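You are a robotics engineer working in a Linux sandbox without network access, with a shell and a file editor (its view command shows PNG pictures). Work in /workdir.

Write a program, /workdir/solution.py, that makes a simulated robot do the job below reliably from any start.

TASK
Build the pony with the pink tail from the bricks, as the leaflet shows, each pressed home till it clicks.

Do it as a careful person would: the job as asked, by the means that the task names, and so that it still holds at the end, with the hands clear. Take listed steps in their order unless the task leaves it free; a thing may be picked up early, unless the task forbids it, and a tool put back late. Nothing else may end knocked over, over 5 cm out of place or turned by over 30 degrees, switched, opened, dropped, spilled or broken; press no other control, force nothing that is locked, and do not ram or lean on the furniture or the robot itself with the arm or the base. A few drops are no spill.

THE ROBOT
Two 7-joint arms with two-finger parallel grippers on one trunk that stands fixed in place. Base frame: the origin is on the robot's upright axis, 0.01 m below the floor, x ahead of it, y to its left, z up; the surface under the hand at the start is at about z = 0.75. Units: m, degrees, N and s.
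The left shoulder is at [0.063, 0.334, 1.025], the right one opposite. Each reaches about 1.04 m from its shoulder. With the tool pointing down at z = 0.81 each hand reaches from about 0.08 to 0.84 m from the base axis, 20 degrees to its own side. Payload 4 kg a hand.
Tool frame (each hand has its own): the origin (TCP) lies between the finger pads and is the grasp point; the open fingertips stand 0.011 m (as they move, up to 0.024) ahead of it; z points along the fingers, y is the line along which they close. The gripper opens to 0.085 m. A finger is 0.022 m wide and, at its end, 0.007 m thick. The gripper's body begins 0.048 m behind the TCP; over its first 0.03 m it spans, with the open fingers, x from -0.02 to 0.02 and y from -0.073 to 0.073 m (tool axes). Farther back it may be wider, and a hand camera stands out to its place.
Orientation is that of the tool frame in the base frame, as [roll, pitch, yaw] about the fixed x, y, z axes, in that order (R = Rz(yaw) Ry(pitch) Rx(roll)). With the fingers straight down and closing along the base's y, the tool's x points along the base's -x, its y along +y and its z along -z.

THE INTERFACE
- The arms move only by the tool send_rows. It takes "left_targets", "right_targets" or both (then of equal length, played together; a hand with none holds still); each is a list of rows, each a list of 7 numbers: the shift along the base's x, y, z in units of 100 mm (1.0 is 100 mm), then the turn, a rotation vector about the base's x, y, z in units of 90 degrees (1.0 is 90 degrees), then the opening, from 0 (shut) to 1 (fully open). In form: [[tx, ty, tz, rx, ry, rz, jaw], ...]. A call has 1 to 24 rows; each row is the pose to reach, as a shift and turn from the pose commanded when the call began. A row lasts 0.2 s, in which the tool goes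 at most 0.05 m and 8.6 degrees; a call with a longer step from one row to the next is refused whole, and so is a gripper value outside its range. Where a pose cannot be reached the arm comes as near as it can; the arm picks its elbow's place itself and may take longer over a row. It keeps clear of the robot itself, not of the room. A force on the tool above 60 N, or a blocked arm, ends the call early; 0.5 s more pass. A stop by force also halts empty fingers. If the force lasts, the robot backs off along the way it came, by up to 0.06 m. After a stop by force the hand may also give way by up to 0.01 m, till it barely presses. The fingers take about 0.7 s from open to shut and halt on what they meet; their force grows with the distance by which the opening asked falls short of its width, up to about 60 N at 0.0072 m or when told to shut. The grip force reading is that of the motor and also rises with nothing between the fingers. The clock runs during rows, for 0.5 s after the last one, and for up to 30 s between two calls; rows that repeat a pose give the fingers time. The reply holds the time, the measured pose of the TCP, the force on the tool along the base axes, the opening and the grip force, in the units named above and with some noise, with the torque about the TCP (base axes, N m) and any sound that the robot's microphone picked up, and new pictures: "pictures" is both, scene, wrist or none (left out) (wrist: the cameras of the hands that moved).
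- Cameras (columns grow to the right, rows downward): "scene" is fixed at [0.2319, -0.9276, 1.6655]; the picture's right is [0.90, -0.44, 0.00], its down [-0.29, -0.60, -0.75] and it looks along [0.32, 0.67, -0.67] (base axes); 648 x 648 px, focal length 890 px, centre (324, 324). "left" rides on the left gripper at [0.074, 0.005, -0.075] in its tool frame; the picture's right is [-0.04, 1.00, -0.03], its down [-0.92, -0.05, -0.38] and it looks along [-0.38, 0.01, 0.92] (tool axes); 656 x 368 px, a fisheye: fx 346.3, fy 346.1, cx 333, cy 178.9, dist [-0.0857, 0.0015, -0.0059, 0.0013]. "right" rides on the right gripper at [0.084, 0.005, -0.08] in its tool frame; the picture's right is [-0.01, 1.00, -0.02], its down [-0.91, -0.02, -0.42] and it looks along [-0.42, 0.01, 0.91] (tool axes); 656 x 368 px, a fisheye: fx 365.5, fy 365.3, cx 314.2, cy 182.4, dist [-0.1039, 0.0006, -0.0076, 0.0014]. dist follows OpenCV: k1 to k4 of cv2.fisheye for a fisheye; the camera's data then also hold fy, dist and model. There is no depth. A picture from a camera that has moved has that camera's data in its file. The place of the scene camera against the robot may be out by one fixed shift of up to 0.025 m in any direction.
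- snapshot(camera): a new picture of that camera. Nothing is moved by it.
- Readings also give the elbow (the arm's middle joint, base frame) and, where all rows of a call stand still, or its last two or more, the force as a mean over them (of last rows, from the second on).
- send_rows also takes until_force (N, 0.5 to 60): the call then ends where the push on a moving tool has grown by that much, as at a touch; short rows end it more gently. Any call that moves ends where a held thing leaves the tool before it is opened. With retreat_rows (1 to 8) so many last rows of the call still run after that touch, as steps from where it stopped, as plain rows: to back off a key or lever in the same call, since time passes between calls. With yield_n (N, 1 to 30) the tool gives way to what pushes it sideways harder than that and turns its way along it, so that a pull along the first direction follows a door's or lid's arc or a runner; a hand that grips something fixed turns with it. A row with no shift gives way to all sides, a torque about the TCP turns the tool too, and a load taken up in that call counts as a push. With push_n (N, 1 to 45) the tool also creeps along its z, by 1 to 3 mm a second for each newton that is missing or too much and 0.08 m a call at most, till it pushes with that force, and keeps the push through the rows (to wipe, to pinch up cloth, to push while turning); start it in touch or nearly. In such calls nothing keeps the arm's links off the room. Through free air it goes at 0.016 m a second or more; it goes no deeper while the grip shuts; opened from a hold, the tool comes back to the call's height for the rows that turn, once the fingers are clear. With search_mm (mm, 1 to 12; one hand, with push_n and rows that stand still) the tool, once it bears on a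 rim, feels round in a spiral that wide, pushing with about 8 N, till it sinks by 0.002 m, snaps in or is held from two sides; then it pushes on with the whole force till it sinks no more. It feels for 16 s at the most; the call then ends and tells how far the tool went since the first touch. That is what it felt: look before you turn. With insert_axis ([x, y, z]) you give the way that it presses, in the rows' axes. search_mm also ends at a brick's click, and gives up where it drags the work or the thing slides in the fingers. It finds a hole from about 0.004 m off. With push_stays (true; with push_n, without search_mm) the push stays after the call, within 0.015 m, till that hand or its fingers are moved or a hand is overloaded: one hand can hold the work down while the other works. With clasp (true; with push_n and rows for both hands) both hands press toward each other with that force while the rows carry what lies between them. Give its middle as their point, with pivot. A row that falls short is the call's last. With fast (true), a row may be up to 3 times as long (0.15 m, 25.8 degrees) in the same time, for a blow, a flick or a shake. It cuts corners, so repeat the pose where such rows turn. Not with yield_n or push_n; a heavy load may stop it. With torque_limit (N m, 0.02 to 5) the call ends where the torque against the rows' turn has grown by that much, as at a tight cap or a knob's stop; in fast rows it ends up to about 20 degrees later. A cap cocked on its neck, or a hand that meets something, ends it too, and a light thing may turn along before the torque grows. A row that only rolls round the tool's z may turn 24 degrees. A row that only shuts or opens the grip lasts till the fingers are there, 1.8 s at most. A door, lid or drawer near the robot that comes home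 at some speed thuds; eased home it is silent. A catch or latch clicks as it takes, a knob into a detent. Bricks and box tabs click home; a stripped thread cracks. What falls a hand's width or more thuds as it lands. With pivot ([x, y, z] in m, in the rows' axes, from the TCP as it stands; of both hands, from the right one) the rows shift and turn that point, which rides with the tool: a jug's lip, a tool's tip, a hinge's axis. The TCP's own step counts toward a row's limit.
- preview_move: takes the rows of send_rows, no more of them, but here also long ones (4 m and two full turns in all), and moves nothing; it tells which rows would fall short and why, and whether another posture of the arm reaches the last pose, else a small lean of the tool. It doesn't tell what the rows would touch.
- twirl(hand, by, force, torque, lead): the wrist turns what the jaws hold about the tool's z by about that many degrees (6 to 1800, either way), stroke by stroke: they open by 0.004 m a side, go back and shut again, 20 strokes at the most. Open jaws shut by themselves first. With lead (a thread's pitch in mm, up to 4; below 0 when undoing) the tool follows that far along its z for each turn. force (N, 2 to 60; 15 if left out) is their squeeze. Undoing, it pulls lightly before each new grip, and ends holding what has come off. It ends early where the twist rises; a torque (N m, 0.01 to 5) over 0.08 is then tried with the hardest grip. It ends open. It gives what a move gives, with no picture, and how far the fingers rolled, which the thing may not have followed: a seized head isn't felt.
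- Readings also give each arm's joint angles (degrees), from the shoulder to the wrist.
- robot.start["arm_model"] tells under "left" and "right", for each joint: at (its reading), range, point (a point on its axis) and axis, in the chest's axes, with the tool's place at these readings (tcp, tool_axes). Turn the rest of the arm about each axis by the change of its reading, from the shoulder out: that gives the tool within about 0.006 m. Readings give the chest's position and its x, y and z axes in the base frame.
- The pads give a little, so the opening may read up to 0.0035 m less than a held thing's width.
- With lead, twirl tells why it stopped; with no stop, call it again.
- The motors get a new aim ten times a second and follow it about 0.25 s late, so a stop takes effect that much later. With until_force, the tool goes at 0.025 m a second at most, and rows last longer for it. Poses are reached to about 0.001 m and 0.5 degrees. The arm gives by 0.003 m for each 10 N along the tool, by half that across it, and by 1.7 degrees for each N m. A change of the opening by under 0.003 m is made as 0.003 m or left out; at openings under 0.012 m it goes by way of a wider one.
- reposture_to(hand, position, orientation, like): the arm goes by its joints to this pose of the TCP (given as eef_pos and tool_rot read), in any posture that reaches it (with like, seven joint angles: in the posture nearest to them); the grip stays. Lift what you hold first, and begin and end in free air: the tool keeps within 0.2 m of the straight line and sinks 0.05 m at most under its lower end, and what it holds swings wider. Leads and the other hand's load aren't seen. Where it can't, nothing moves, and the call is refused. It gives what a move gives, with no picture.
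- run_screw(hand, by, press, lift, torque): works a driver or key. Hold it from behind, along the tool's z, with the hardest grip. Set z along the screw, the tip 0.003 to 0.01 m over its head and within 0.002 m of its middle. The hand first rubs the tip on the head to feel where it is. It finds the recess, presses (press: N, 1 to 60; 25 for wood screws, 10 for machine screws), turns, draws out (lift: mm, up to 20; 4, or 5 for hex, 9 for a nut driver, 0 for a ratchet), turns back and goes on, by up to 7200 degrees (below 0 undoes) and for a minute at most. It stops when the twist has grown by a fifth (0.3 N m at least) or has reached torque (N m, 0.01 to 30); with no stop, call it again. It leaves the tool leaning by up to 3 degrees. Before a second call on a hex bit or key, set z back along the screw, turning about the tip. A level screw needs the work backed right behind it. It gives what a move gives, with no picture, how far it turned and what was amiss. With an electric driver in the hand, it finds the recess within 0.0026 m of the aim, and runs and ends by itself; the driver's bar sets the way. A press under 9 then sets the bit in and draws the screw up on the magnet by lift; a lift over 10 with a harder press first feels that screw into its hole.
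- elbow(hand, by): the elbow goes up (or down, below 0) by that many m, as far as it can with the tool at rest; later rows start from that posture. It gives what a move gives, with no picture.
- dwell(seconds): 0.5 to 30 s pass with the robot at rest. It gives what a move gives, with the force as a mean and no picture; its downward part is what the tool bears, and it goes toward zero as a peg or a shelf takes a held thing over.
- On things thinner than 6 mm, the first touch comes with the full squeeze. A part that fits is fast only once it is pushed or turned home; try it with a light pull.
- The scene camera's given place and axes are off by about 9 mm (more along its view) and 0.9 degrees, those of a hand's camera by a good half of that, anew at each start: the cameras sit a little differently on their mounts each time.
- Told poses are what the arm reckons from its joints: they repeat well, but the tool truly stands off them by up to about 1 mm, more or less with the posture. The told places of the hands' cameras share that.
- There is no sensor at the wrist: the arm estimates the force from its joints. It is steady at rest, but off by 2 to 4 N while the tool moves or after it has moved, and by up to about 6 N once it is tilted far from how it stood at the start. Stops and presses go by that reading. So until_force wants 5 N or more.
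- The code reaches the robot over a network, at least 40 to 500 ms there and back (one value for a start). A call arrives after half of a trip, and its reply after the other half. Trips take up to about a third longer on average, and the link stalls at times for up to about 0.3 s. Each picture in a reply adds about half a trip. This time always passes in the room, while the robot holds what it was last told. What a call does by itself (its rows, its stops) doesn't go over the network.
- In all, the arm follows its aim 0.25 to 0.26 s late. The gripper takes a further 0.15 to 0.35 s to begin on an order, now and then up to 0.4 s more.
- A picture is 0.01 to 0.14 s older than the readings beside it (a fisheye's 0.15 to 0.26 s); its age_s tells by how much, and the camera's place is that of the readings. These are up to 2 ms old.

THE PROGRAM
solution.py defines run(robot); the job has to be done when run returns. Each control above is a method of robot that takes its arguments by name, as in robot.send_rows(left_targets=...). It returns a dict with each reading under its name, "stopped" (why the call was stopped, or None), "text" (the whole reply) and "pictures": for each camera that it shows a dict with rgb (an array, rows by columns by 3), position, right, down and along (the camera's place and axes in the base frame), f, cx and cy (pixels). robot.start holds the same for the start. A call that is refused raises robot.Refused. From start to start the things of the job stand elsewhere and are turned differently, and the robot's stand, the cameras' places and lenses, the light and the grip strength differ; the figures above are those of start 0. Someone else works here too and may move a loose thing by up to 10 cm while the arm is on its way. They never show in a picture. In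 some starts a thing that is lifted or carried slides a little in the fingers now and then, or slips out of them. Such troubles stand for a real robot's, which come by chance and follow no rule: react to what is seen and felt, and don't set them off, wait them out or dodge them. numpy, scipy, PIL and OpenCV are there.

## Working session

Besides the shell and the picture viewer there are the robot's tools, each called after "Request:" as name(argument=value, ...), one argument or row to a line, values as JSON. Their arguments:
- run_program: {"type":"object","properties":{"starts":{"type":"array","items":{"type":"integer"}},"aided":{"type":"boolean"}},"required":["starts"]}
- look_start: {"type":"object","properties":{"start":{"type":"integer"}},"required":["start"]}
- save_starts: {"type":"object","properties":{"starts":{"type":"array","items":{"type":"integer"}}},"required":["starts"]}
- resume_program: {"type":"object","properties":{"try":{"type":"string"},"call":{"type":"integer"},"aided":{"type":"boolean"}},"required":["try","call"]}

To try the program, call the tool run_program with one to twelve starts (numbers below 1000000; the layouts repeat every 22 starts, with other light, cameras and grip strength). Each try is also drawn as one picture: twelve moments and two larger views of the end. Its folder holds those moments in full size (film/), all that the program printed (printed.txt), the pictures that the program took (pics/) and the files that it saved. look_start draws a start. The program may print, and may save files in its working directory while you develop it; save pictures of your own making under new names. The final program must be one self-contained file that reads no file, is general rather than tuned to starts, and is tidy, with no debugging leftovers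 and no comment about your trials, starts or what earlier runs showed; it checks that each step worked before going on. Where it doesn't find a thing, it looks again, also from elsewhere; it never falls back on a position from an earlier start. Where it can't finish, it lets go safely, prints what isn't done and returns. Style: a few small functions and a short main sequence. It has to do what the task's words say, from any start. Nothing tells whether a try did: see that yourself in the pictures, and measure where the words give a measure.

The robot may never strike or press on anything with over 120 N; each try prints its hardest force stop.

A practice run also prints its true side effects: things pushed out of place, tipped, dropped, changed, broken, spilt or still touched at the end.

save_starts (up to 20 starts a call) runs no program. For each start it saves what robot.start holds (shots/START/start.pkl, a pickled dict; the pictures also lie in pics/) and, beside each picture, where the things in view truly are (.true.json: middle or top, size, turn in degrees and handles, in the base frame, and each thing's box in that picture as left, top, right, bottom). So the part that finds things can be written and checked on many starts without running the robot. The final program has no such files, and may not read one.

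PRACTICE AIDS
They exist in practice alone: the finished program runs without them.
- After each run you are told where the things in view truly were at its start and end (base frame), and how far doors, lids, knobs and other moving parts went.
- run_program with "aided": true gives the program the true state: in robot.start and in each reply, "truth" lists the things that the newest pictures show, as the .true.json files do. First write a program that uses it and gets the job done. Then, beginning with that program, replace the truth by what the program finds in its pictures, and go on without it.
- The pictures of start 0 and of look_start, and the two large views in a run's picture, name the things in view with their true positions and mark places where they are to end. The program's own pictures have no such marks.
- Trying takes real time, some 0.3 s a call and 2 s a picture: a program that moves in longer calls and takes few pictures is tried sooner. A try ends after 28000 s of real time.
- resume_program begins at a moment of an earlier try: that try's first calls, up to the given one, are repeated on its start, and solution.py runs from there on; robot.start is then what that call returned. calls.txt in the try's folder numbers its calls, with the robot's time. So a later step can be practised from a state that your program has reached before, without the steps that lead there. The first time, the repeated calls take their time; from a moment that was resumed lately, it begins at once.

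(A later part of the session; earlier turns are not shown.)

```bash
cd /workdir && cat dev/p1.py
```

```text
"""Builds the brick pony on the green base plate, step by step as its leaflet shows.

Poses are 4 x 4 matrices in the robot's base frame. A piece's origin is the middle of its underside.
"""
from contextlib import suppress
from dataclasses import dataclass
from functools import lru_cache
from itertools import combinations, permutations, product

import cv2
import numpy as np
from numpy.linalg import inv, norm
from scipy.optimize import least_squares
from scipy.spatial.transform import Rotation

# ---------------------------------------------------------------- the kit

PITCH, BRICK, PLATE = 0.016, 0.0192, 0.0064
STUD_HEIGHT, STUD_RADIUS, DOT_RADIUS, TUBE_RADIUS = 0.0042, 0.0048, 0.0029, 0.0068
UP = np.array([0.0, 0.0, 1.0])


@dataclass(frozen=True)
class Shape:
    name: str
    cols: int
    rows: int
    height: float
    period: int  # degrees after which it looks the same again; 0 if it always does
    round: bool = False

    @property
    def half(self):
        return np.array([self.cols * PITCH - 0.0005, self.rows * PITCH - 0.0005, self.height]) / 2

    @property
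    def studs(self):
        cols = {"tile": [], "slope": [1]}.get(self.name, range(self.cols))
        return [np.array([i - (self.cols - 1) / 2, j - (self.rows - 1) / 2, 0]) * PITCH
                for i in cols for j in range(self.rows)]


BASE = Shape("base plate", 10, 6, PLATE, 180)
SQUARE = Shape("2x2 brick", 2, 2, BRICK, 90)
HEAD = Shape("2x3 brick", 3, 2, BRICK, 180)
BEAM = Shape("2x6 brick", 6, 2, BRICK, 180)
ROUND = Shape("round brick", 2, 2, BRICK, 90, round=True)
SLOPE = Shape("slope", 2, 2, BRICK, 360)
FLAT = Shape("plate", 2, 2, PLATE, 90)
TILE = Shape("tile", 2, 2, PLATE, 90)
PEG = Shape("1x1 round brick", 1, 1, BRICK, 0, round=True)

# Colour, shape, then the middle's column and row on the base and the level in plate heights.
# Columns run from tail to head, rows from the leaflet's lower side to its upper one.
PONY = [
    ("pink", ROUND, 1.5, 2.5, 0), ("purple", SQUARE, 3.5, 2.5, 0), ("purple", SQUARE, 7.5, 2.5, 0),
    ("pink", ROUND, 1.5, 2.5, 3), ("white", SQUARE, 3.5, 2.5, 3), ("white", SQUARE, 7.5, 2.5, 3),
    ("pink", SLOPE, 1.5, 2.5, 6), ("white", BEAM, 5.5, 2.5, 6),
    ("teal", FLAT, 5.5, 2.5, 9), ("white", SLOPE, 3.5, 2.5, 9), ("white", SQUARE, 7.5, 2.5, 9),
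    ("white", SQUARE, 7.5, 2.5, 12), ("yellow", TILE, 5.5, 2.5, 10),
    ("white", HEAD, 8, 2.5, 15),
    ("pink", SLOPE, 7.5, 2.5, 18),
]
# The two ears and the three flowers; which colour goes where is read from the leaflet.
PEG_PLACES = [(8, 3, 21), (8, 2, 21), (9, 5, 0), (5, 0, 0), (0, 0, 0)]
PEG_COLOURS = ("red", "red", "yellow", "yellow", "blue")
KIT = [part[:2] for part in PONY] + [(colour, PEG) for colour in PEG_COLOURS]


# ---------------------------------------------------------------- geometry

def pose(at=(0, 0, 0), yaw=0.0, pitch=0.0, roll=0.0):
    matrix = np.eye(4)
    matrix[:3, :3] = Rotation.from_euler("xyz", [roll, pitch, yaw], degrees=True).as_matrix()
    matrix[:3, 3] = at
    return matrix


def small_move(values):
    """The pose for a shift and a rotation vector."""
    matrix = pose(values[:3])
    matrix[:3, :3] = Rotation.from_rotvec(values[3:6]).as_matrix()
    return matrix


def shifted(matrix, by):
    return pose(by) @ matrix


def apply(matrix, points):
    return np.asarray(points) @ matrix[:3, :3].T + matrix[:3, 3]


def unit(vectors):
    return vectors / (norm(vectors, axis=-1, keepdims=True) + 1e-12)


def wrap(angle, period=360):
    return (angle + period / 2) % period - period / 2


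def yaw_of(matrix):
    return np.degrees(np.arctan2(matrix[1, 0], matrix[0, 0]))


def turn_between(start, end):
    return Rotation.from_matrix(end[:3, :3] @ start[:3, :3].T).as_rotvec(degrees=True)


def distance(a, b):
    return norm(a[:3, 3] - b[:3, 3])


def circle(count):
    angles = np.arange(count) * 2 * np.pi / count
    return np.column_stack([np.cos(angles), np.sin(angles), np.zeros(count)])


def lattice(low, high, step):
    """Points that fill a box, its corners among them."""
    return np.array(list(product(*(np.linspace(a, b, int((b - a) / step) + 2) for a, b in zip(low, high)))))


@lru_cache(maxsize=None)
def body_points(shape):
    """Points that stand for the shape when room is measured."""
    points = lattice(shape.half * [-1, -1, 0], shape.half * [1, 1, 2], 0.012)
    if shape.round:
        points = np.vstack([circle(12) * shape.half[0] + z * UP for z in np.linspace(0, shape.height, 3)])
    if shape is SLOPE:
        points[:, 2] = np.minimum(points[:, 2], BRICK + points[:, 0] * (BRICK - PLATE) / PITCH)
    return np.vstack([points, *(stud + (shape.height + STUD_HEIGHT) * UP for stud in shape.studs)])


def rests(shape):
    """The turns with which the shape can lie on a table: upright, upside down, and on its sides."""
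    sides = [pose(pitch=90) @ pose(yaw=side) for side in range(0, shape.period or 1, 30 if shape.round else 90)]
    return [pose(), pose(pitch=-141 if shape is SLOPE else 180), *sides]


@dataclass(eq=False)
class Piece:
    colour: str
    shape: Shape
    place: np.ndarray

    def __str__(self):
        return f"{self.colour} {self.shape.name}"

    def at(self, place):
        return Piece(self.colour, self.shape, place)

    @property
    def kind(self):
        return self.colour, self.shape

    @property
    def middle(self):
        return apply(self.place, self.shape.half[2] * UP)

    @property
    def points(self):
        return apply(self.place, body_points(self.shape))

    @property
    def foot(self):
        """The point under its middle that is level with its lowest one."""
        return np.array([*self.middle[:2], self.points[:, 2].min()])

    def set_on(self, spot, turn=0):
        return self.at(pose(spot, turn) @ shifted(self.place, -self.foot))

    def gap(self, points):
        """How far the points are from the box round the piece's body."""
        local = apply(inv(self.place), points) - self.shape.half[2] * UP
        return norm(np.maximum(np.abs(local) - self.shape.half, 0), axis=-1)


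# ---------------------------------------------------------------- edge models of the pieces

CREASE, RIM, HOLE = range(3)  # a sharp edge, a round side's outline, the edge of a dark hollow


def line_edge(a, b, normal, other, kind=CREASE):
    """Samples of an edge: place, tangent, the normals of both faces, kind and length."""
    length = norm(b - a)
    count = max(1, round(length / 0.002))
    return [[*(a + (b - a) * (i + 0.5) / count), *unit(b - a), *normal, *other, kind, length / count]
            for i in range(count)]


def circle_edge(centre, radius, normal, kind=CREASE):
    """Likewise for a circle; with a negative radius, the hollow lies outside it."""
    count = max(12, round(abs(radius) / 0.00032))
    return [[*(centre + radius * out), *np.cross(normal, out), *normal, *(normal if kind == HOLE else out),
             kind, 2 * np.pi * abs(radius) / count] for out in circle(count)]


def cylinder_edges(foot, radius, height):
    samples = circle_edge(foot + height * UP, radius, UP)
    ring = circle(72 if radius > STUD_RADIUS else 24)
    for i in range(0, len(ring), 2):
        start = foot + radius * ring[i]
        samples += line_edge(start, start + height * UP, ring[i - 1], ring[i + 1], RIM)
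    return samples


def block_edges(shape):
    (x, y, _), top = shape.half, shape.height
    left = [(0, top), (-x, PLATE)] if shape is SLOPE else [(-x, top)]
    corners = np.array([(u, 0, z) for u, z in [(-x, 0), (x, 0), (x, top), *left]])
    side = np.array([0.0, 1.0, 0.0])
    normals = unit(np.cross(side, np.roll(corners, -1, axis=0) - corners))
    samples = []
    for i, corner in enumerate(corners):
        samples += line_edge(corner - y * side, corner + y * side, normals[i - 1], normals[i])
        for out in (side, -side):
            samples += line_edge(corners[i - 1] + y * out, corner + y * out, normals[i - 1], out)
    return samples


def underside_edges(shape):
    rings = list(product((np.arange(1, shape.cols) - shape.cols / 2) * PITCH, (STUD_RADIUS, -TUBE_RADIUS)))
    return sum((circle_edge([x, 0, 0], radius, -UP, HOLE) for x, radius in rings or [(0, STUD_RADIUS)]), [])


@lru_cache(maxsize=None)
def edge_model(shape):
    if shape.round:
        radius = shape.half[0]
        samples = cylinder_edges(0 * UP, radius, shape.height) + circle_edge(0 * UP, radius, -UP)
    else:
        samples = block_edges(shape)
    for stud in shape.studs:
        foot = stud + shape.height * UP
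        samples += circle_edge(foot + STUD_HEIGHT * UP, DOT_RADIUS, UP, HOLE)
        samples += cylinder_edges(foot, STUD_RADIUS, STUD_HEIGHT)
    return np.array(samples + underside_edges(shape))


def visible_edges(shape, place, eye):
    """Points, tangents, lengths, and masks for holes and for stud sides, of the edges seen from eye."""
    model = edge_model(shape)
    sight = unit(apply(inv(place), eye) - model[:, :3])
    hole, stud = model[:, 12] == HOLE, model[:, 2] > shape.height + 1e-6
    first, second = (np.sum(sight * model[:, i:i + 3], axis=1) > 0.35 * hole for i in (6, 9))
    seen = np.where(model[:, 12] == RIM, first ^ second, first | second) & (~stud | (sight[:, 2] > -0.2))
    lengths = model[:, 13] * norm(np.cross(sight, model[:, 3:6]), axis=1) * np.where(stud & (sight[:, 2] < 0.5), 0.4, 1)
    parts = apply(place, model[:, :3]), model[:, 3:6] @ place[:3, :3].T, lengths, hole, stud & ~hole
    return [part[seen] for part in parts]


# ---------------------------------------------------------------- seeing

class View:
    """A hand camera's picture; mount corrects the camera's told place."""

    def __init__(self, picture, mount):
        self.rgb = picture["rgb"]
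        self.log = cv2.GaussianBlur(np.log(self.rgb.astype(np.float32) + 12), (0, 0), 0.6)
        self.focal = np.array([picture["f"], picture["fy"]])
        self.centre = np.array([picture["cx"], picture["cy"]])
        self.lens = [*picture["dist"][::-1], 1]
        self.told = np.eye(4)
        self.told[:3] = np.column_stack([picture[key] for key in ("right", "down", "along", "position")])
        self.pose = self.told @ mount
        self.hide([])

    def hide(self, bodies):
        """From now on, leaves out the lens's dark corners and what these sets of points cover."""
        self.clear = np.zeros(self.rgb.shape[:2], np.uint8)
        cv2.circle(self.clear, self.centre.astype(int), int(0.46 * self.rgb.shape[1]), 1, -1)
        for points in bodies:
            cv2.fillConvexPoly(self.clear, cv2.convexHull(self.project(points).astype(np.int32)), 0)
        self.clear = cv2.erode(self.clear, np.ones((7, 7)), borderValue=0)

    @property
    def eye(self):
        return self.pose[:3, 3]

    def project(self, points):
        local = (points - self.eye) @ self.pose[:3, :3]
        radius = np.hypot(local[..., 0], local[..., 1]) + 1e-12
        angle = np.minimum(np.arctan2(radius, local[..., 2]), 1.3)
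        scale = angle * np.polyval(self.lens, angle ** 2) / radius
        return local[..., :2] * scale[..., None] * self.focal + self.centre

    def rays(self, pixels):
        flat = (np.asarray(pixels) - self.centre) / self.focal
        angles = np.linspace(0, 1.3, 300)
        angle = np.interp(norm(flat, axis=-1), angles * np.polyval(self.lens, angles ** 2), angles)
        local = np.concatenate([unit(flat) * np.sin(angle)[..., None], np.cos(angle)[..., None]], axis=-1)
        return local @ self.pose[:3, :3].T

    def on_level(self, pixels, z):
        rays = self.rays(pixels)
        return self.eye + rays * ((z - self.eye[2]) / np.minimum(rays[..., 2:], -0.01))

    def shows(self, points):
        pixels = np.clip(self.project(points).astype(int), 0, np.array(self.clear.shape[::-1]) - 1)
        return self.clear[pixels[..., 1], pixels[..., 0]] > 0

    def sample(self, grid):
        """The picture's log colours at a two-dimensional array of points."""
        pixels = self.project(grid).astype(np.float32)
        return cv2.remap(self.log, pixels, None, cv2.INTER_CUBIC, borderMode=cv2.BORDER_REPLICATE)

    def pixel_size(self, point):
        return norm(point - self.eye) / self.focal[0]


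GAMMA = 1.5
FAINT = 0.03  # change of log brightness per pixel below which an edge hardly counts


def level_grid(centre, count, step):
    offsets = (np.arange(count) - (count - 1) / 2) * step
    return centre + np.dstack([*np.meshgrid(offsets, offsets), np.zeros((count, count))])


def search(view, shape, guesses, reach):
    """The guesses, each shifted along the table by up to reach to where it fits best, the likeliest first."""
    cell = 0.001
    centre = apply(guesses[0], shape.half[2] * UP)
    size, slack = int((norm(shape.half) + 0.016) / cell), int(reach / cell)
    grid = level_grid(centre, 2 * (2 * (size + slack) + 1), cell / 2)
    dy, dx = np.gradient(view.sample(grid), cell / 2 / view.pixel_size(centre), axis=(0, 1))
    xx, yy, xy = (np.mean(a * b, axis=2) for a, b in ((dx, dx), (dy, dy), (dx, dy)))
    power = xx + yy + FAINT ** 2
    field = np.dstack([(xx - yy) / power, 2 * xy / power, np.full_like(xx, -0.1)]) * view.shows(grid)[..., None]
    field = cv2.resize(cv2.GaussianBlur(field.astype(np.float32), (0, 0), 1), None, fx=0.5, fy=0.5)
    results = []
    for guess in guesses:
        points, tangents, lengths, _, _ = visible_edges(shape, guess, view.eye)
        sight = points - view.eye
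        flat = view.eye + sight * (centre[2] - view.eye[2]) / sight[:, 2:]
        x, y = np.clip(np.round((flat - centre)[:, :2] / cell).astype(int), -size, size).T + size
        nx, ny = unit(np.cross(sight, tangents)[:, :2]).T
        template = np.zeros((2 * size + 1, 2 * size + 1, 3), np.float32)
        np.add.at(template, (y, x), np.column_stack([nx * nx - ny * ny, 2 * nx * ny, nx ** 0]) * lengths[:, None])
        _, best, _, (x, y) = cv2.minMaxLoc(cv2.matchTemplate(field, template, cv2.TM_CCORR))
        results.append((best, shifted(guess, [(x - slack) * cell, (y - slack) * cell, 0])))
    return [place for _, place in sorted(results, key=lambda result: -result[0])]


def edge_offsets(view, points, across, holes, reach):
    """How far from each point, along across, the picture has its edge, and how clear that is."""
    steps = np.linspace(-reach, reach, 18)
    step = steps[1] - steps[0]
    light = np.exp(GAMMA * view.sample(points[:, None] + across[:, None] * steps[:, None]))
    slope = np.diff(light, axis=1) / light.mean(axis=(1, 2), keepdims=True) * view.pixel_size(points[0]) / step / GAMMA
    strength = np.sqrt(np.mean(np.where(holes[:, None, None], np.maximum(slope, 0), slope) ** 2, axis=2))
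    inner = strength[:, 1:-1]
    peaks = inner * ((inner > strength[:, :-2]) & (inner >= strength[:, 2:]))
    best, each = np.argmax(peaks * np.exp(-np.linspace(-0.8, 0.8, 15) ** 2), axis=1), np.arange(len(points))
    before, at, after = (strength[each, best + i] for i in range(3))
    fraction = 0.5 * (after - before) / np.maximum(2 * at - before - after, 1e-6)
    clarity = peaks[each, best] ** 2
    return (best - 7 + np.clip(fraction, -1, 1)) * step, clarity / (clarity + FAINT ** 2)


ON_TABLE = (0.01, 0.01, 0.0002, 1e-5, 1e-5, 0.2)  # how far a pose may be off: shifts (m), then turns (rad)
ON_ANY_LEVEL = (0.01, 0.01, 0.01, 1e-5, 1e-5, 0.2)
ANYHOW = (0.01, 0.01, 0.01, 0.1, 0.1, 0.2)


def refine(view, shape, place, play=ON_TABLE, heading=0.0):
    """Pulls the shape's edges onto those of the picture; play is given in axes turned to the heading."""
    axes = np.kron(np.eye(2), pose(yaw=heading)[:3, :3])
    moved, stiffness = np.zeros(6), axes @ np.diag(np.array(play) ** -2.0) @ axes.T
    pixel = view.pixel_size(place[:3, 3])
    for reach, noise in zip((2.2, 2.2, 1.8, 1.5, 1.2, 1.2), (0.8, 0.5, 0.3, 0.2, 0.15, 0.15)):
        reach, noise = max(reach / 1000, 2 * pixel), max(noise / 1000, 0.4 * pixel)
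        points, tangents, _, holes, stud_sides = visible_edges(shape, place, view.eye)
        across = unit(np.cross(points - view.eye, tangents))
        offsets, clarity = edge_offsets(view, points, across, holes, reach)
        clarity *= view.shows(points) * np.where(stud_sides, 0.1, 1)
        pivot = apply(place, shape.half[2] * UP)
        effect = np.hstack([across, np.cross(points - pivot, across)])
        move = np.zeros(6)
        for _ in range(4):
            weighted = effect.T * clarity / (noise ** 2 + (effect @ move - offsets) ** 2) / 10
            move = np.linalg.solve(weighted @ effect + stiffness, weighted @ offsets - stiffness @ moved)
        moved += move
        place = pose(pivot) @ small_move(move) @ pose(-pivot) @ place
    return place


def support(view, shape, place):
    """How well the picture shows the shape's edges there; 1 at most."""
    points, tangents, lengths, _, _ = visible_edges(shape, place, view.eye)
    across = unit(np.cross(points - view.eye, tangents))
    along = unit(np.cross(points - view.eye, across))
    probes = np.stack([across, -across, along, -along], axis=1) * view.pixel_size(place[:3, 3]) / 2
    values = view.sample(points[:, None] + probes)
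    over, beside = (np.mean((values[:, i] - values[:, i + 1]) ** 2, axis=1) for i in (0, 2))
    votes = (over - beside) / (over + beside + FAINT ** 2)
    lengths = lengths * view.shows(points)
    return votes @ lengths / (lengths.sum() + 0.005)


def fit(view, shape, guesses, reach, play=ON_TABLE):
    places = [refine(view, shape, place, play) for place in search(view, shape, guesses, reach)[:3]]
    return max(places, key=lambda place: support(view, shape, place))


TINTS = {"white": (-0.1, 0.03), "pink": (0.32, 0.25), "purple": (0.15, 0.65), "teal": (-1.0, 0.07),
         "yellow": (0.2, -1.0), "red": (0.95, 0.0), "blue": (-0.55, 0.65), "green": (-0.7, -0.45)}


def tint(log_rgb):
    """Colour without brightness: log of red and of blue over green."""
    return log_rgb[..., ::2] - log_rgb[..., 1:2]


def colour_doubts(tints):
    """For each colour, how much farther the tints are from it than from the nearest one."""
    gaps = {name: norm(tints - value, axis=-1) for name, value in TINTS.items()}
    return {name: gap - np.min(list(gaps.values()), axis=0) for name, gap in gaps.items()}


def is_green(log_rgb):
    return np.all(tint(log_rgb) < [-0.27, -0.08], axis=-1)


def outlines(mask, least):
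    found = cv2.findContours(mask.astype(np.uint8), cv2.RETR_EXTERNAL, cv2.CHAIN_APPROX_NONE)[0]
    return sorted((c[:, 0] for c in found if cv2.contourArea(c) >= least), key=cv2.contourArea, reverse=True)


# ---------------------------------------------------------------- finding the base plate

def base_guesses(view, table):
    """Rough poses for green patches, or pairs of them, of the base plate's size; table is its foot's rough height."""
    patches = outlines(is_green(cv2.GaussianBlur(view.log, (0, 0), 1)), 1500)[:3]
    for outline in patches + [np.vstack(pair) for pair in combinations(patches, 2)]:
        rim = view.on_level(outline, table + PLATE)
        (x, y), sides, yaw = cv2.minAreaRect(rim[:, :2].astype(np.float32))
        scale = 2 * BASE.half[:2].sum() / sum(sides)
        if 0.75 < scale < 1.25:
            middle = view.eye + scale * ([x, y, table + PLATE] - view.eye) - PLATE * UP
            yield pose(middle, yaw + 90 * (sides[0] < sides[1]))


def fit_base(view, guess, play):
    """The base plate's pose near the guess, or None where its studs or its outline don't bear it out."""
    guesses = [guess @ pose(yaw=turn) for turn in np.linspace(-4.5, 4.5, 7)]
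    place = refine(view, BASE, fit(view, BASE, guesses, 0.007, np.minimum(play, ON_ANY_LEVEL)), play)
    grid = level_grid(PLATE * UP, 28, PITCH / 2)
    green, seen = is_green(view.sample(apply(place, grid))), view.shows(apply(place, grid))
    wrong = [np.sum(seen & (green != np.all(np.abs(grid[..., :2] - slip) < BASE.half[:2], axis=2)))
             for slip in [(0, 0), *circle(4)[:, :2] * PITCH]]
    return place if wrong[0] < min(wrong[1:]) + 5 and support(view, BASE, place) > 0.35 else None


def solve_mount(sightings):
    """From pairs of told camera pose and seen base pose: mount correction, base pose, worst misfit (m)."""
    def misfits(values):
        mount, base = small_move(values), pose(values[6:9], values[9])
        seen = [told @ mount @ inv(told) @ place for told, place in sightings]
        return np.array([[*(place - base)[:3, 3], *turn_between(base, place) * 0.0015] for place in seen])

    def residuals(values):
        return np.concatenate([misfits(values).ravel() / 0.0002, values[:3] / 0.005, values[3:6] / 0.008])

    last = sightings[-1][1]
    values = least_squares(residuals, [0] * 6 + [*last[:3, 3], yaw_of(last)], x_scale="jac", loss="soft_l1").x
    return small_move(values), pose(values[6:9], values[9]), np.abs(misfits(values)).max()


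# ---------------------------------------------------------------- finding the loose pieces

SPOT_HEIGHT = 0.012  # over the surface, of the places at which pieces are looked for
UPRIGHT, FALLEN, ANYWHERE = range(3)  # the efforts of a search; the last takes in what lies on other pieces


def likeness(view, piece):
    """Support for the piece by its edges, less the doubt about its colour."""
    rings = apply(piece.place, piece.shape.half[2] * UP + circle(16) * piece.shape.half[1] * [[[0.3]], [[0.55]]])
    doubts = colour_doubts(np.median(tint(view.sample(rings)), axis=(0, 1)))
    return support(view, piece.shape, piece.place) - doubts[piece.colour]


def merit(view, piece):
    """Like likeness, but favours the piece that explains more edges."""
    return (likeness(view, piece) - 0.35) * visible_edges(piece.shape, piece.place, view.eye)[2].sum()


def shows_whole(view, piece):
    return view.shows(piece.points).all()


def busy_spots(view, table):
    """Places just over the table round which the picture has edges in all directions."""
    grid = level_grid(np.array([*view.eye[:2], table + SPOT_HEIGHT]), 440, 0.001)
    dy, dx = np.gradient(view.sample(grid), axis=(0, 1))
    xx, yy, xy = (np.mean(a * b, axis=2) for a, b in ((dx, dx), (dy, dy), (dx, dy)))
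    weight = view.shows(grid) / (xx + yy + 0.08 ** 2)
    xx, yy, xy = (cv2.GaussianBlur(part * weight, (0, 0), 11) for part in (xx, yy, xy))
    busy = xx + yy - np.hypot(xx - yy, 2 * xy)
    return grid[(busy == cv2.dilate(busy, np.ones((15, 15)))) & (busy > 0.03)]


def spots_on_table(views, known):
    """Pairs of a view and a busy spot in it, clear of the known pieces; the first of these is the base plate."""
    return [(view, spot) for view in views for spot in busy_spots(view, known[0].foot[2])
            if spot[0] > 0.42 and abs(spot[1]) < 0.55 and all(piece.gap(spot) > 0.006 for piece in known)]


def spots_on_pieces(views, known, colour):
    """Likewise for the places over the known pieces that have the colour in all views that show them."""
    tops = [apply(piece.place, level_grid((piece.shape.height + STUD_HEIGHT + SPOT_HEIGHT - 0.001) * UP, 23, 0.008))
            for piece in known]
    spots = np.vstack([top[piece.gap(top) < 0.02] for top, piece in zip(tops, known)])
    shown, wrong = [], 0
    for view in views:
        sights = spots + unit(view.eye - spots) * np.arange(0, 0.15, 0.005)[:, None, None]
        shown.append(view.shows(spots) & np.all([piece.gap(sights) > 0.003 for piece in known], axis=(0, 1)))
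        wrong |= shown[-1] & (colour_doubts(tint(view.sample(spots[None] - 0.006 * UP)[0]))[colour] > 0.15)
    return [(view, spot) for view, mask in zip(views, shown) for spot in spots[mask & (wrong == 0)]]


def nearest_pairs(pairs):
    """Keeps, for each spot, the two views that have it most squarely below them."""
    chosen = []
    for view, spot in sorted(pairs, key=lambda pair: norm(pair[0].eye - pair[1])):
        if view.shows(spot + circle(8) * 0.025).all() and sum(norm(spot - other) < 0.02 for _, other in chosen) < 2:
            chosen.append((view, spot))
    return chosen


def fit_at(view, piece, foot, play=ON_TABLE):
    """The best fit near the foot for a piece that lies on the same face as this one."""
    shape = piece.shape
    yaws = range(0, (shape.period or 1) if abs(piece.place[2, 2]) > 0.9 else 360, 6 if shape is BEAM else 15)
    return piece.at(fit(view, shape, [piece.set_on(foot, yaw).place for yaw in yaws], max(shape.half[0], 0.012), play))


def sightings(pairs, kind, turns, play):
    """Pairs of a view and a piece of that kind that it may show, for pairs of a view and a spot."""
    for view, spot in pairs:
        if np.median(colour_doubts(tint(view.sample(spot - 0.004 * UP + circle(8)[None] * 0.005)))[kind[0]]) < 0.15:
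            yield from ((view, fit_at(view, Piece(*kind, turn), spot - SPOT_HEIGHT * UP, play)) for turn in turns)


def best_sighting(views, piece):
    """The view that bears the piece out best, and the piece as fitted to it; None if no view shows its place."""
    pairs = [(view, piece.at(refine(view, piece.shape, piece.place))) for view in views if shows_whole(view, piece)]
    return max(pairs, key=lambda pair: likeness(*pair), default=None)


def find_pieces(views, wanted, known, effort):
    """Those of the wanted kinds of pieces on which two pictures agree, clear of the known pieces."""
    rated, least = [], 0.3 if effort == ANYWHERE else 0.46
    pairs = nearest_pairs(spots_on_table(views, known))
    for kind in dict.fromkeys(wanted):
        turns = [pose()] if effort == UPRIGHT else rests(kind[1])
        perches = nearest_pairs(spots_on_pieces(views, known, kind[0])) if effort == ANYWHERE else []
        for view, piece in [*sightings(pairs, kind, turns, ON_TABLE), *sightings(perches, kind, turns, ANYHOW)]:
            if shows_whole(view, piece) and likeness(view, piece) > least:
                second = best_sighting([other for other in views if other is not view], piece)
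                if second and likeness(*second) > least - 0.1:
                    rated.append((merit(view, piece) + merit(*second), piece))
    found, wanted = [], list(wanted)
    for _, piece in sorted(rated, key=lambda entry: -entry[0]):
        apart = all(min(piece.gap(other.middle), other.gap(piece.middle)) > 0.006 for other in found + known)
        if apart and piece.kind in wanted:
            found.append(piece)
            wanted.remove(piece.kind)
    return found


# ---------------------------------------------------------------- reading the leaflet

PANEL_HEIGHTS = np.array([[0.021], [0.021], [0.068], [0.068]])  # of the corners of its picture from above


def corner_rays(view, outline):
    """Rays to the corners of the four-sided figure round an outline, from the lower left one anticlockwise."""
    local = view.rays(outline) @ view.pose[:3, :3]
    hull = cv2.convexHull((1000 * local[:, :2] / local[:, 2:]).astype(np.float32))
    corners = cv2.approxPolyN(hull, 4).reshape(-1, 2) / 1000
    right, down = (corners - corners.mean(axis=0)).T
    return np.insert(corners[np.argsort(np.arctan2(-down, right))], 2, 1, axis=1) @ view.pose[:3, :3].T


def panels(view, table):
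    """The leaflet's picture from above, if it shows: its size in pixels, its corners, its colours stud by stud."""
    for outline in outlines(is_green(view.log) | (norm(tint(view.log) - TINTS["white"], axis=2) > 0.4), 1200):
        rays = corner_rays(view, outline)
        weights = np.linalg.lstsq(np.column_stack([-rays[0], rays[1], rays[3]]), rays[2])[0]
        origin, right, top = rays[[0, 1, 3]] * weights[:, None]
        across, up = np.meshgrid((np.arange(50) + 0.5) / 50, (np.arange(30) + 0.5) / 30)
        flat = view.sample(view.eye + origin + across[..., None] * (right - origin) + up[..., None] * (top - origin))
        cells = tint(cv2.blur(flat, (3, 3))[2::5, 2::5])
        doubts = colour_doubts(cells - cells[2:4, 3:5].mean(axis=(0, 1)) + TINTS["white"])
        pony = [doubts["pink"][2:4, 1:3], doubts["yellow"][2:4, 5:7], doubts["green"][[1, 4]]]
        if max(part.mean() for part in pony) < 0.1:
            corners = view.eye + rays * (table + PANEL_HEIGHTS - view.eye[2]) / rays[:, 2:]
            yield cv2.contourArea(outline), corners, doubts


def peg_colours(found):
    """The colours for PEG_PLACES that fit the sightings of the picture from above best."""
    def doubt(colours):
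        return sum(size * doubts[colour][row, col]
                   for size, _, doubts in found for colour, (col, row, _) in zip(colours, PEG_PLACES))
    return min(permutations(PEG_COLOURS), key=doubt)


def leaflet_points(corners):
    """Points on the leaflet, which stands like a tent, from the corners of the picture at its lower right."""
    along = corners[1] + corners[2] - corners[0] - corners[3]
    foot = pose(corners[1] - PANEL_HEIGHTS[1] * UP, np.degrees(np.arctan2(along[1], along[0]))) @ pose([0, -0.012, 0])
    sheet = lattice([-0.41, 0, 0], [0.015, 0.3, 0], 0.015)[::2]
    back = sheet[(sheet[:, 0] < -0.4) | (sheet[:, 0] > 0.01)]
    return np.vstack([apply(foot @ pose(roll=60), sheet), apply(foot @ pose([0, 0.2, 0], roll=100), back)])
```

```bash
cd /workdir && cat dev/p2.py
```

```text
# ---------------------------------------------------------------- the hands

FULL_OPENING = 0.085
REACH = 0.725  # from shoulder to wrist, with the elbow still a little bent
HAND_LENGTH, PAD = 0.309, 0.011  # wrist to TCP, and half a finger's width
LEANS = (-10, 0, 10, 18, 26, 34, 42, 50, 58)
TIPPING_LEANS = (-30, 60)
EASY_POSTURE = [-15, 10, 0, 110, 0, 38, 0]


class Trouble(Exception):
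    """A step didn't work out."""


def tool(at, heading, tilt):
    """The hand pointing down, then tilted to point toward the heading, with its camera on top."""
    return pose(at, heading, -tilt, 180)


def tilt_of(hand):
    return np.degrees(np.arctan2(hand[2, 0], -hand[2, 2]))


def fingertip(opening):
    return np.sqrt(0.0571 ** 2 - (opening / 2 - 0.0049) ** 2) - 0.0328


@lru_cache
def hand_boxes(opening):
    """Lower and upper corners of boxes round the hand's +y half, the finger's parts first."""
    inner, tip = opening / 2 + 0.002, fingertip(opening)
    return np.array([
        [(-PAD, inner, tip - 0.018), (PAD, inner + 0.009, tip)],
        [(-0.013, inner, tip - 0.036), (0.013, inner + 0.02, tip - 0.018)],
        [(-0.021, inner, -0.048), (0.021, inner + 0.034, tip - 0.036)],
        [(-0.021, 0, -0.078), (0.021, 0.068, -0.03)],
        [(-0.04, 0, -0.11), (0.04, 0.068, -0.075)],
        [(-0.065, 0, -0.125), (0.04, 0.027, -0.083)],
        [(0.04, 0, -0.125), (0.106, 0.02, -0.075)],
        [(0.04, 0, -0.178), (0.087, 0.048, -0.135)],
        [(-0.046, 0, -0.36), (0.046, 0.046, -0.11)]])


def room(hand, opening, points):
    """The least distance between the hand and the points."""
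    local = apply(inv(hand), points)
    local[:, 1] = np.abs(local[:, 1])
    local = local[np.all((local > [-0.1, -1, -0.4]) & (local < [0.14, 0.11, 0.06]), axis=1), None]
    low, high = np.moveaxis(hand_boxes(opening), 1, 0)
    return norm(np.maximum(np.maximum(low - local, local - high), 0), axis=2).min(initial=0.035)


class Arm:
    def __init__(self, robot, name):
        self.robot, self.name = robot, name
        self.side = 1 if name == "left" else -1
        self.shoulder = np.array([0.063, 0.334 * self.side, 1.025])
        self.home = tool([0.5, 0.45 * self.side, 1.0], 0, 22)
        self.mount = np.eye(4)
        self.opening = FULL_OPENING
        self.held = None  # the piece in the fingers, with its pose in the tool frame
        self.clicks = 0  # less the pops of pieces that came off again
        self.snags = []  # poses that it failed to get to
        self.read(robot.start)
        self.aim = self.pose

    def read(self, reply):
        self.pose = pose(reply[f"{self.name}_eef_pos"], *reply[f"{self.name}_tool_rot"][::-1])
        self.width = reply[f"{self.name}_grip_width"]
        self.load = reply[f"{self.name}_contact_force"][2]
        heard = reply.get("heard") or ""
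        self.clicks += heard.count("click") - heard.count("pop")
        return reply

    def heading(self, hand):
        """Where the hand is turned to, within the range that the wrist can wind through."""
        return wrap(np.degrees(np.arctan2(hand[0, 1], -hand[1, 1])) + 45 * self.side) - 45 * self.side

    def to_wrist(self, hand):
        return apply(hand, -HAND_LENGTH * UP) - self.shoulder

    def strain(self, hand):
        """A cost for bringing the hand there; infinite out of the arm's reach."""
        wrist = self.to_wrist(hand)
        twist = self.side * (self.heading(hand) - np.degrees(np.arctan2(wrist[1], wrist[0])))
        outward = hand[:2, 2] @ unit(wrist[:2])
        bent_back = outward < 1.6 * norm(wrist) - 1.45
        if not 0.3 < norm(wrist) < REACH or not -150 < twist < 115 or bent_back or self.side * hand[1, 3] < -0.3:
            return np.inf
        snags = sum(distance(hand, snag) < 0.02 and norm(turn_between(hand, snag)) < 20 for snag in self.snags)
        return (max(0, norm(wrist) - 0.64) / 0.04) ** 2 + (twist / 100) ** 4 + 30 * max(0, outward - 0.7) + 2 * snags

    def within_reach(self, hand):
        wrist = self.to_wrist(hand)
        return shifted(hand, unit(wrist * [1, 1, 0]) * min(0, REACH - 0.015 - norm(wrist)))

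    def steps(self, start, end, step):
        shift, spin = (end - start)[:3, 3], self.heading(end) - self.heading(start)
        lean = turn_between(start, pose(yaw=-spin) @ end)
        count = int(max(norm(shift) / step, np.hypot(norm(lean), spin) / 7.5)) + 1
        return [pose(start[:3, 3] + shift * part, spin * part) @ small_move([0, 0, 0, *np.radians(lean) * part])
                @ shifted(start, -start[:3, 3]) for part in np.arange(1, count + 1) / count]

    def path(self, goals, step):
        return [hand for start, end in zip([self.aim, *goals], goals) for hand in self.steps(start, end, step)]

    def send(self, hands, **options):
        rows = [[*(hand - self.aim)[:3, 3] * 10, *turn_between(self.aim, hand) / 90, self.opening / FULL_OPENING]
                for hand in hands]
        try:
            reply = self.read(self.robot.send_rows(**{f"{self.name}_targets": np.array(rows).tolist()}, **options))
        except self.robot.Refused as refusal:
            raise Trouble(f"a move was refused ({refusal})") from None
        self.aim = self.pose if reply["stopped"] else hands[-1]
        if self.held and self.width < 0.004:
            lost, self.held = self.held, None
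            raise Trouble(f"the {lost} slipped out of the fingers")
        return reply

    def move(self, *goals, step=0.035, **options):
        """Goes straight from goal to goal, and checks that the hand has arrived."""
        path = self.path(goals, step)
        for first in range(0, len(path), 22):
            stopped = self.send(path[first:first + 22], **options)["stopped"]
            if stopped and "left the tool" in stopped and not self.held:
                return self.move(*goals, step=step, **options)
            if stopped:
                break
        if distance(self.pose, goals[-1]) > 0.005 or norm(turn_between(self.pose, goals[-1])) > 3:
            self.snags.append(goals[-1])
            raise Trouble(f"the {self.name} hand didn't get to its goal")

    def set_opening(self, opening):
        self.opening = opening
        self.send([self.aim] * 3)

    def press(self, force, probe=np.inf):
        """Bears down till a click or that force, then eases off; returns how far the hand sank.

        What hasn't given at all under the probe force is pressed no harder. The arm gives mostly at its
        shoulder, so the aim swings about the shoulder to keep the hand level.
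        """
        start, top, sunk = self.aim, self.pose[2, 3], 0
        out = (start[:3, 3] - self.shoulder) * [1, 1, 0]
        swing = pose(self.shoulder) @ small_move([0, 0, 0, *np.cross(UP, out) * 0.004 / (out @ out)]) @ pose(-self.shoulder)
        for _ in range(12):
            if self.clicks > 0 or self.load > (force if sunk > 0.00015 else min(force, probe)) or sunk > 0.006:
                break
            level = small_move([0, 0, 0, *np.radians(turn_between(self.pose, start)) @ self.aim[:3, :3] / 2])
            if self.send([swing @ self.aim @ level] * 2)["stopped"]:
                return sunk
            sunk = max(sunk, top - self.pose[2, 3])
        self.send(self.path([shifted(start, (self.pose - start)[:3, 3])], 0.004))
        return sunk

    def go_home(self):
        """Swings the arm, in free air, into its easy posture, if need be by way of a straight wrist."""
        angles = Rotation.from_matrix(self.home[:3, :3]).as_euler("xyz", degrees=True)
        for tilt in (45, 65, 22):
            try:
                self.read(self.robot.reposture_to(hand=self.name, position=self.home[:3, 3].tolist(),
                                                  orientation=angles.tolist(), like=EASY_POSTURE))
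                self.aim = self.home if distance(self.pose, self.home) < 0.003 else self.pose
                return
            except self.robot.Refused:
                self.move(tool(self.home[:3, 3] + [0.05, 0, 0.1], 0, tilt))

    def look(self):
        return View(self.send([self.aim] * 2, pictures="wrist")["pictures"][self.name], self.mount)

    def aimed_at(self, point, heading, tilt, away):
        """The hand's pose from which its camera has the point straight ahead, that far away."""
        return tool(point, heading, tilt) @ pose([0.38 * away - 0.08, 0, 0.078 - 0.925 * away])

    def bodies(self):
        """Sets of points for the fingers' parts and for what they hold."""
        parts = [lattice(*box, 1) * [1, sign, 1] for box in hand_boxes(self.width)[:3] for sign in (1, -1)]
        return [apply(self.pose, points) for points in parts + ([self.held.points] if self.held else [])]


# ---------------------------------------------------------------- choosing grips

@dataclass
class Hold:
    """An arm's grip on a piece at some place."""
    cost: float
    arm: Arm
    kind: object
    piece: Piece
    grip: np.ndarray  # the tool's pose in the piece's frame
    width: float
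    back: np.ndarray  # the way by which the hand comes and goes

    @property
    def hand(self):
        return self.piece.place @ self.grip

    @property
    def hover(self):
        return shifted(self.hand, self.back)


def upright_grip(shape, turn, lean):
    """The grip and its width, with the pads low on the piece but clear of studs below, and bearing on its middle."""
    width = 2 * shape.half[1 if turn % 180 == 0 else 0]
    clear, top = (0.0065 if shape.height == BRICK else 0.0008), shape.height
    if shape is SLOPE and turn % 180:
        clear, top = 0.0008, PLATE
    pad = apply(tool([0, 0, 0], 0, lean), lattice([-PAD, 0, -0.03], [PAD, 0, 0], 0.001))
    rise = clear - pad[:, 2].min()
    ahead = -pad[pad[:, 2] + rise < top, 0].mean()
    return pose(yaw=turn) @ tool([ahead, 0, rise], 0, lean) @ pose(-fingertip(width) * UP), width


@lru_cache(maxsize=None)
def grips(shape, firm=False):
    """Kind, tool pose, width and cost of the grips on a shape; grips of one kind differ only by its symmetry."""
    turns = range(0, 360, 15 if shape is PEG else 180 if shape is BEAM or (shape is SLOPE and firm) else 90)
    return [((turn % (shape.period or 1), lean), *upright_grip(shape, turn, lean), 5 * (shape is SLOPE and turn % 180 > 0))
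            for turn in turns for lean in LEANS]


def touches(shape):
    """Like grips, for the shut fingers' lower edge on top of the piece."""
    top = shape.height * UP + (np.mean(shape.studs, axis=0) * 0.75 + STUD_HEIGHT * UP if shape.studs else 0)
    return [("touch", tool(top, turn, lean) @ pose([PAD * np.sign(lean), 0, -fingertip(0)]), 0, 0)
            for turn in range(0, 360, 90) for lean in LEANS]


def pinch(piece, floor, heading, lean):
    """The grip and its width for a piece that lies anyhow, with the fingertips just over the floor."""
    points = apply(pose(yaw=-heading), piece.points)
    (length, width, height), (x, y, _) = np.ptp(points, axis=0), (points.min(axis=0) + points.max(axis=0)) / 2
    ahead, _, rise = np.abs(tool([0, 0, 0], 0, lean)[:3, 0]) * PAD
    tip = [x + np.sign(lean) * (min(length / 2 + 0.002, 0.015) - ahead), y, floor + max(0.001, height / 2 - 0.016) + rise]
    return inv(piece.place) @ pose(yaw=heading) @ tool(tip, 0, lean) @ pose(-fingertip(PITCH) * UP), width


def pinches(piece, floor):
    """Like grips, for pinches from all sides; the narrow ones cost least."""
    options = [pinch(piece, floor, heading, lean) for heading in range(0, 360, 15) for lean in LEANS]
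    least = min(width for _, width in options)
    return [("pinch", grip, width, 15 + 300 * (width - least)) for grip, width in options if width < 0.06]


def tipping_grips(piece, floor):
    """Like grips, for those from which the hand's swing to its other tipping lean turns the studs up most."""
    x, y, _ = min(piece.place[:3, :3].T, key=lambda axis: abs(axis[2]))
    options = []
    for heading, (lean, other) in product(np.degrees(np.arctan2(y, x)) + [0, 90, 180, 270], permutations(TIPPING_LEANS)):
        grip, width = pinch(piece, floor, heading, lean)
        if width < 0.06:
            options.append(((tool([0, 0, 0], 0, other) @ inv(grip))[2, 2], grip, width))
    best = max(option[0] for option in options)
    return [("tip", grip, width, 0) for upright, grip, width in options if upright > best - 0.4]


def holds(arms, piece, choices, obstacles, spare=0.014, from_above=False):
    """The cheapest hold on the piece for each arm and kind of grip, with room to open the fingers by spare."""
    best = {}
    obstacles = obstacles[norm(obstacles - piece.middle, axis=1) < 0.35]
    for arm, (kind, grip, width, cost) in product(arms, choices):
        hand = piece.place @ grip
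        back = 0.035 * UP if from_above else -0.065 * hand[:3, 2]
        way = [hand] + [shifted(hand, 0.01 * UP + part * back) for part in (0, 0.5, 1)]
        cost += max(map(arm.strain, way)) + ((tilt_of(hand) - 20) / 22) ** 2
        if cost < (best[arm, kind].cost if (arm, kind) in best else np.inf):
            least = min(room(spot, width + spare, obstacles) for spot in way)
            cost += 0.01 / (least + 0.0001)
            if least > 0.001 and ((arm, kind) not in best or cost < best[arm, kind].cost):
                best[arm, kind] = Hold(cost, arm, kind, piece, grip, width, 0.01 * UP + back)
    return best


def cheapest(options):
    return min(options, key=lambda hold: hold.cost, default=None)


def cheapest_move(starts, ends):
    """Cost, first hold and last hold of the best move that keeps one grip throughout."""
    moves = [(starts[key].cost + ends[key].cost, starts[key], ends[key]) for key in starts if key in ends]
    return min(moves, key=lambda move: move[0], default=(np.inf, None, None))
```

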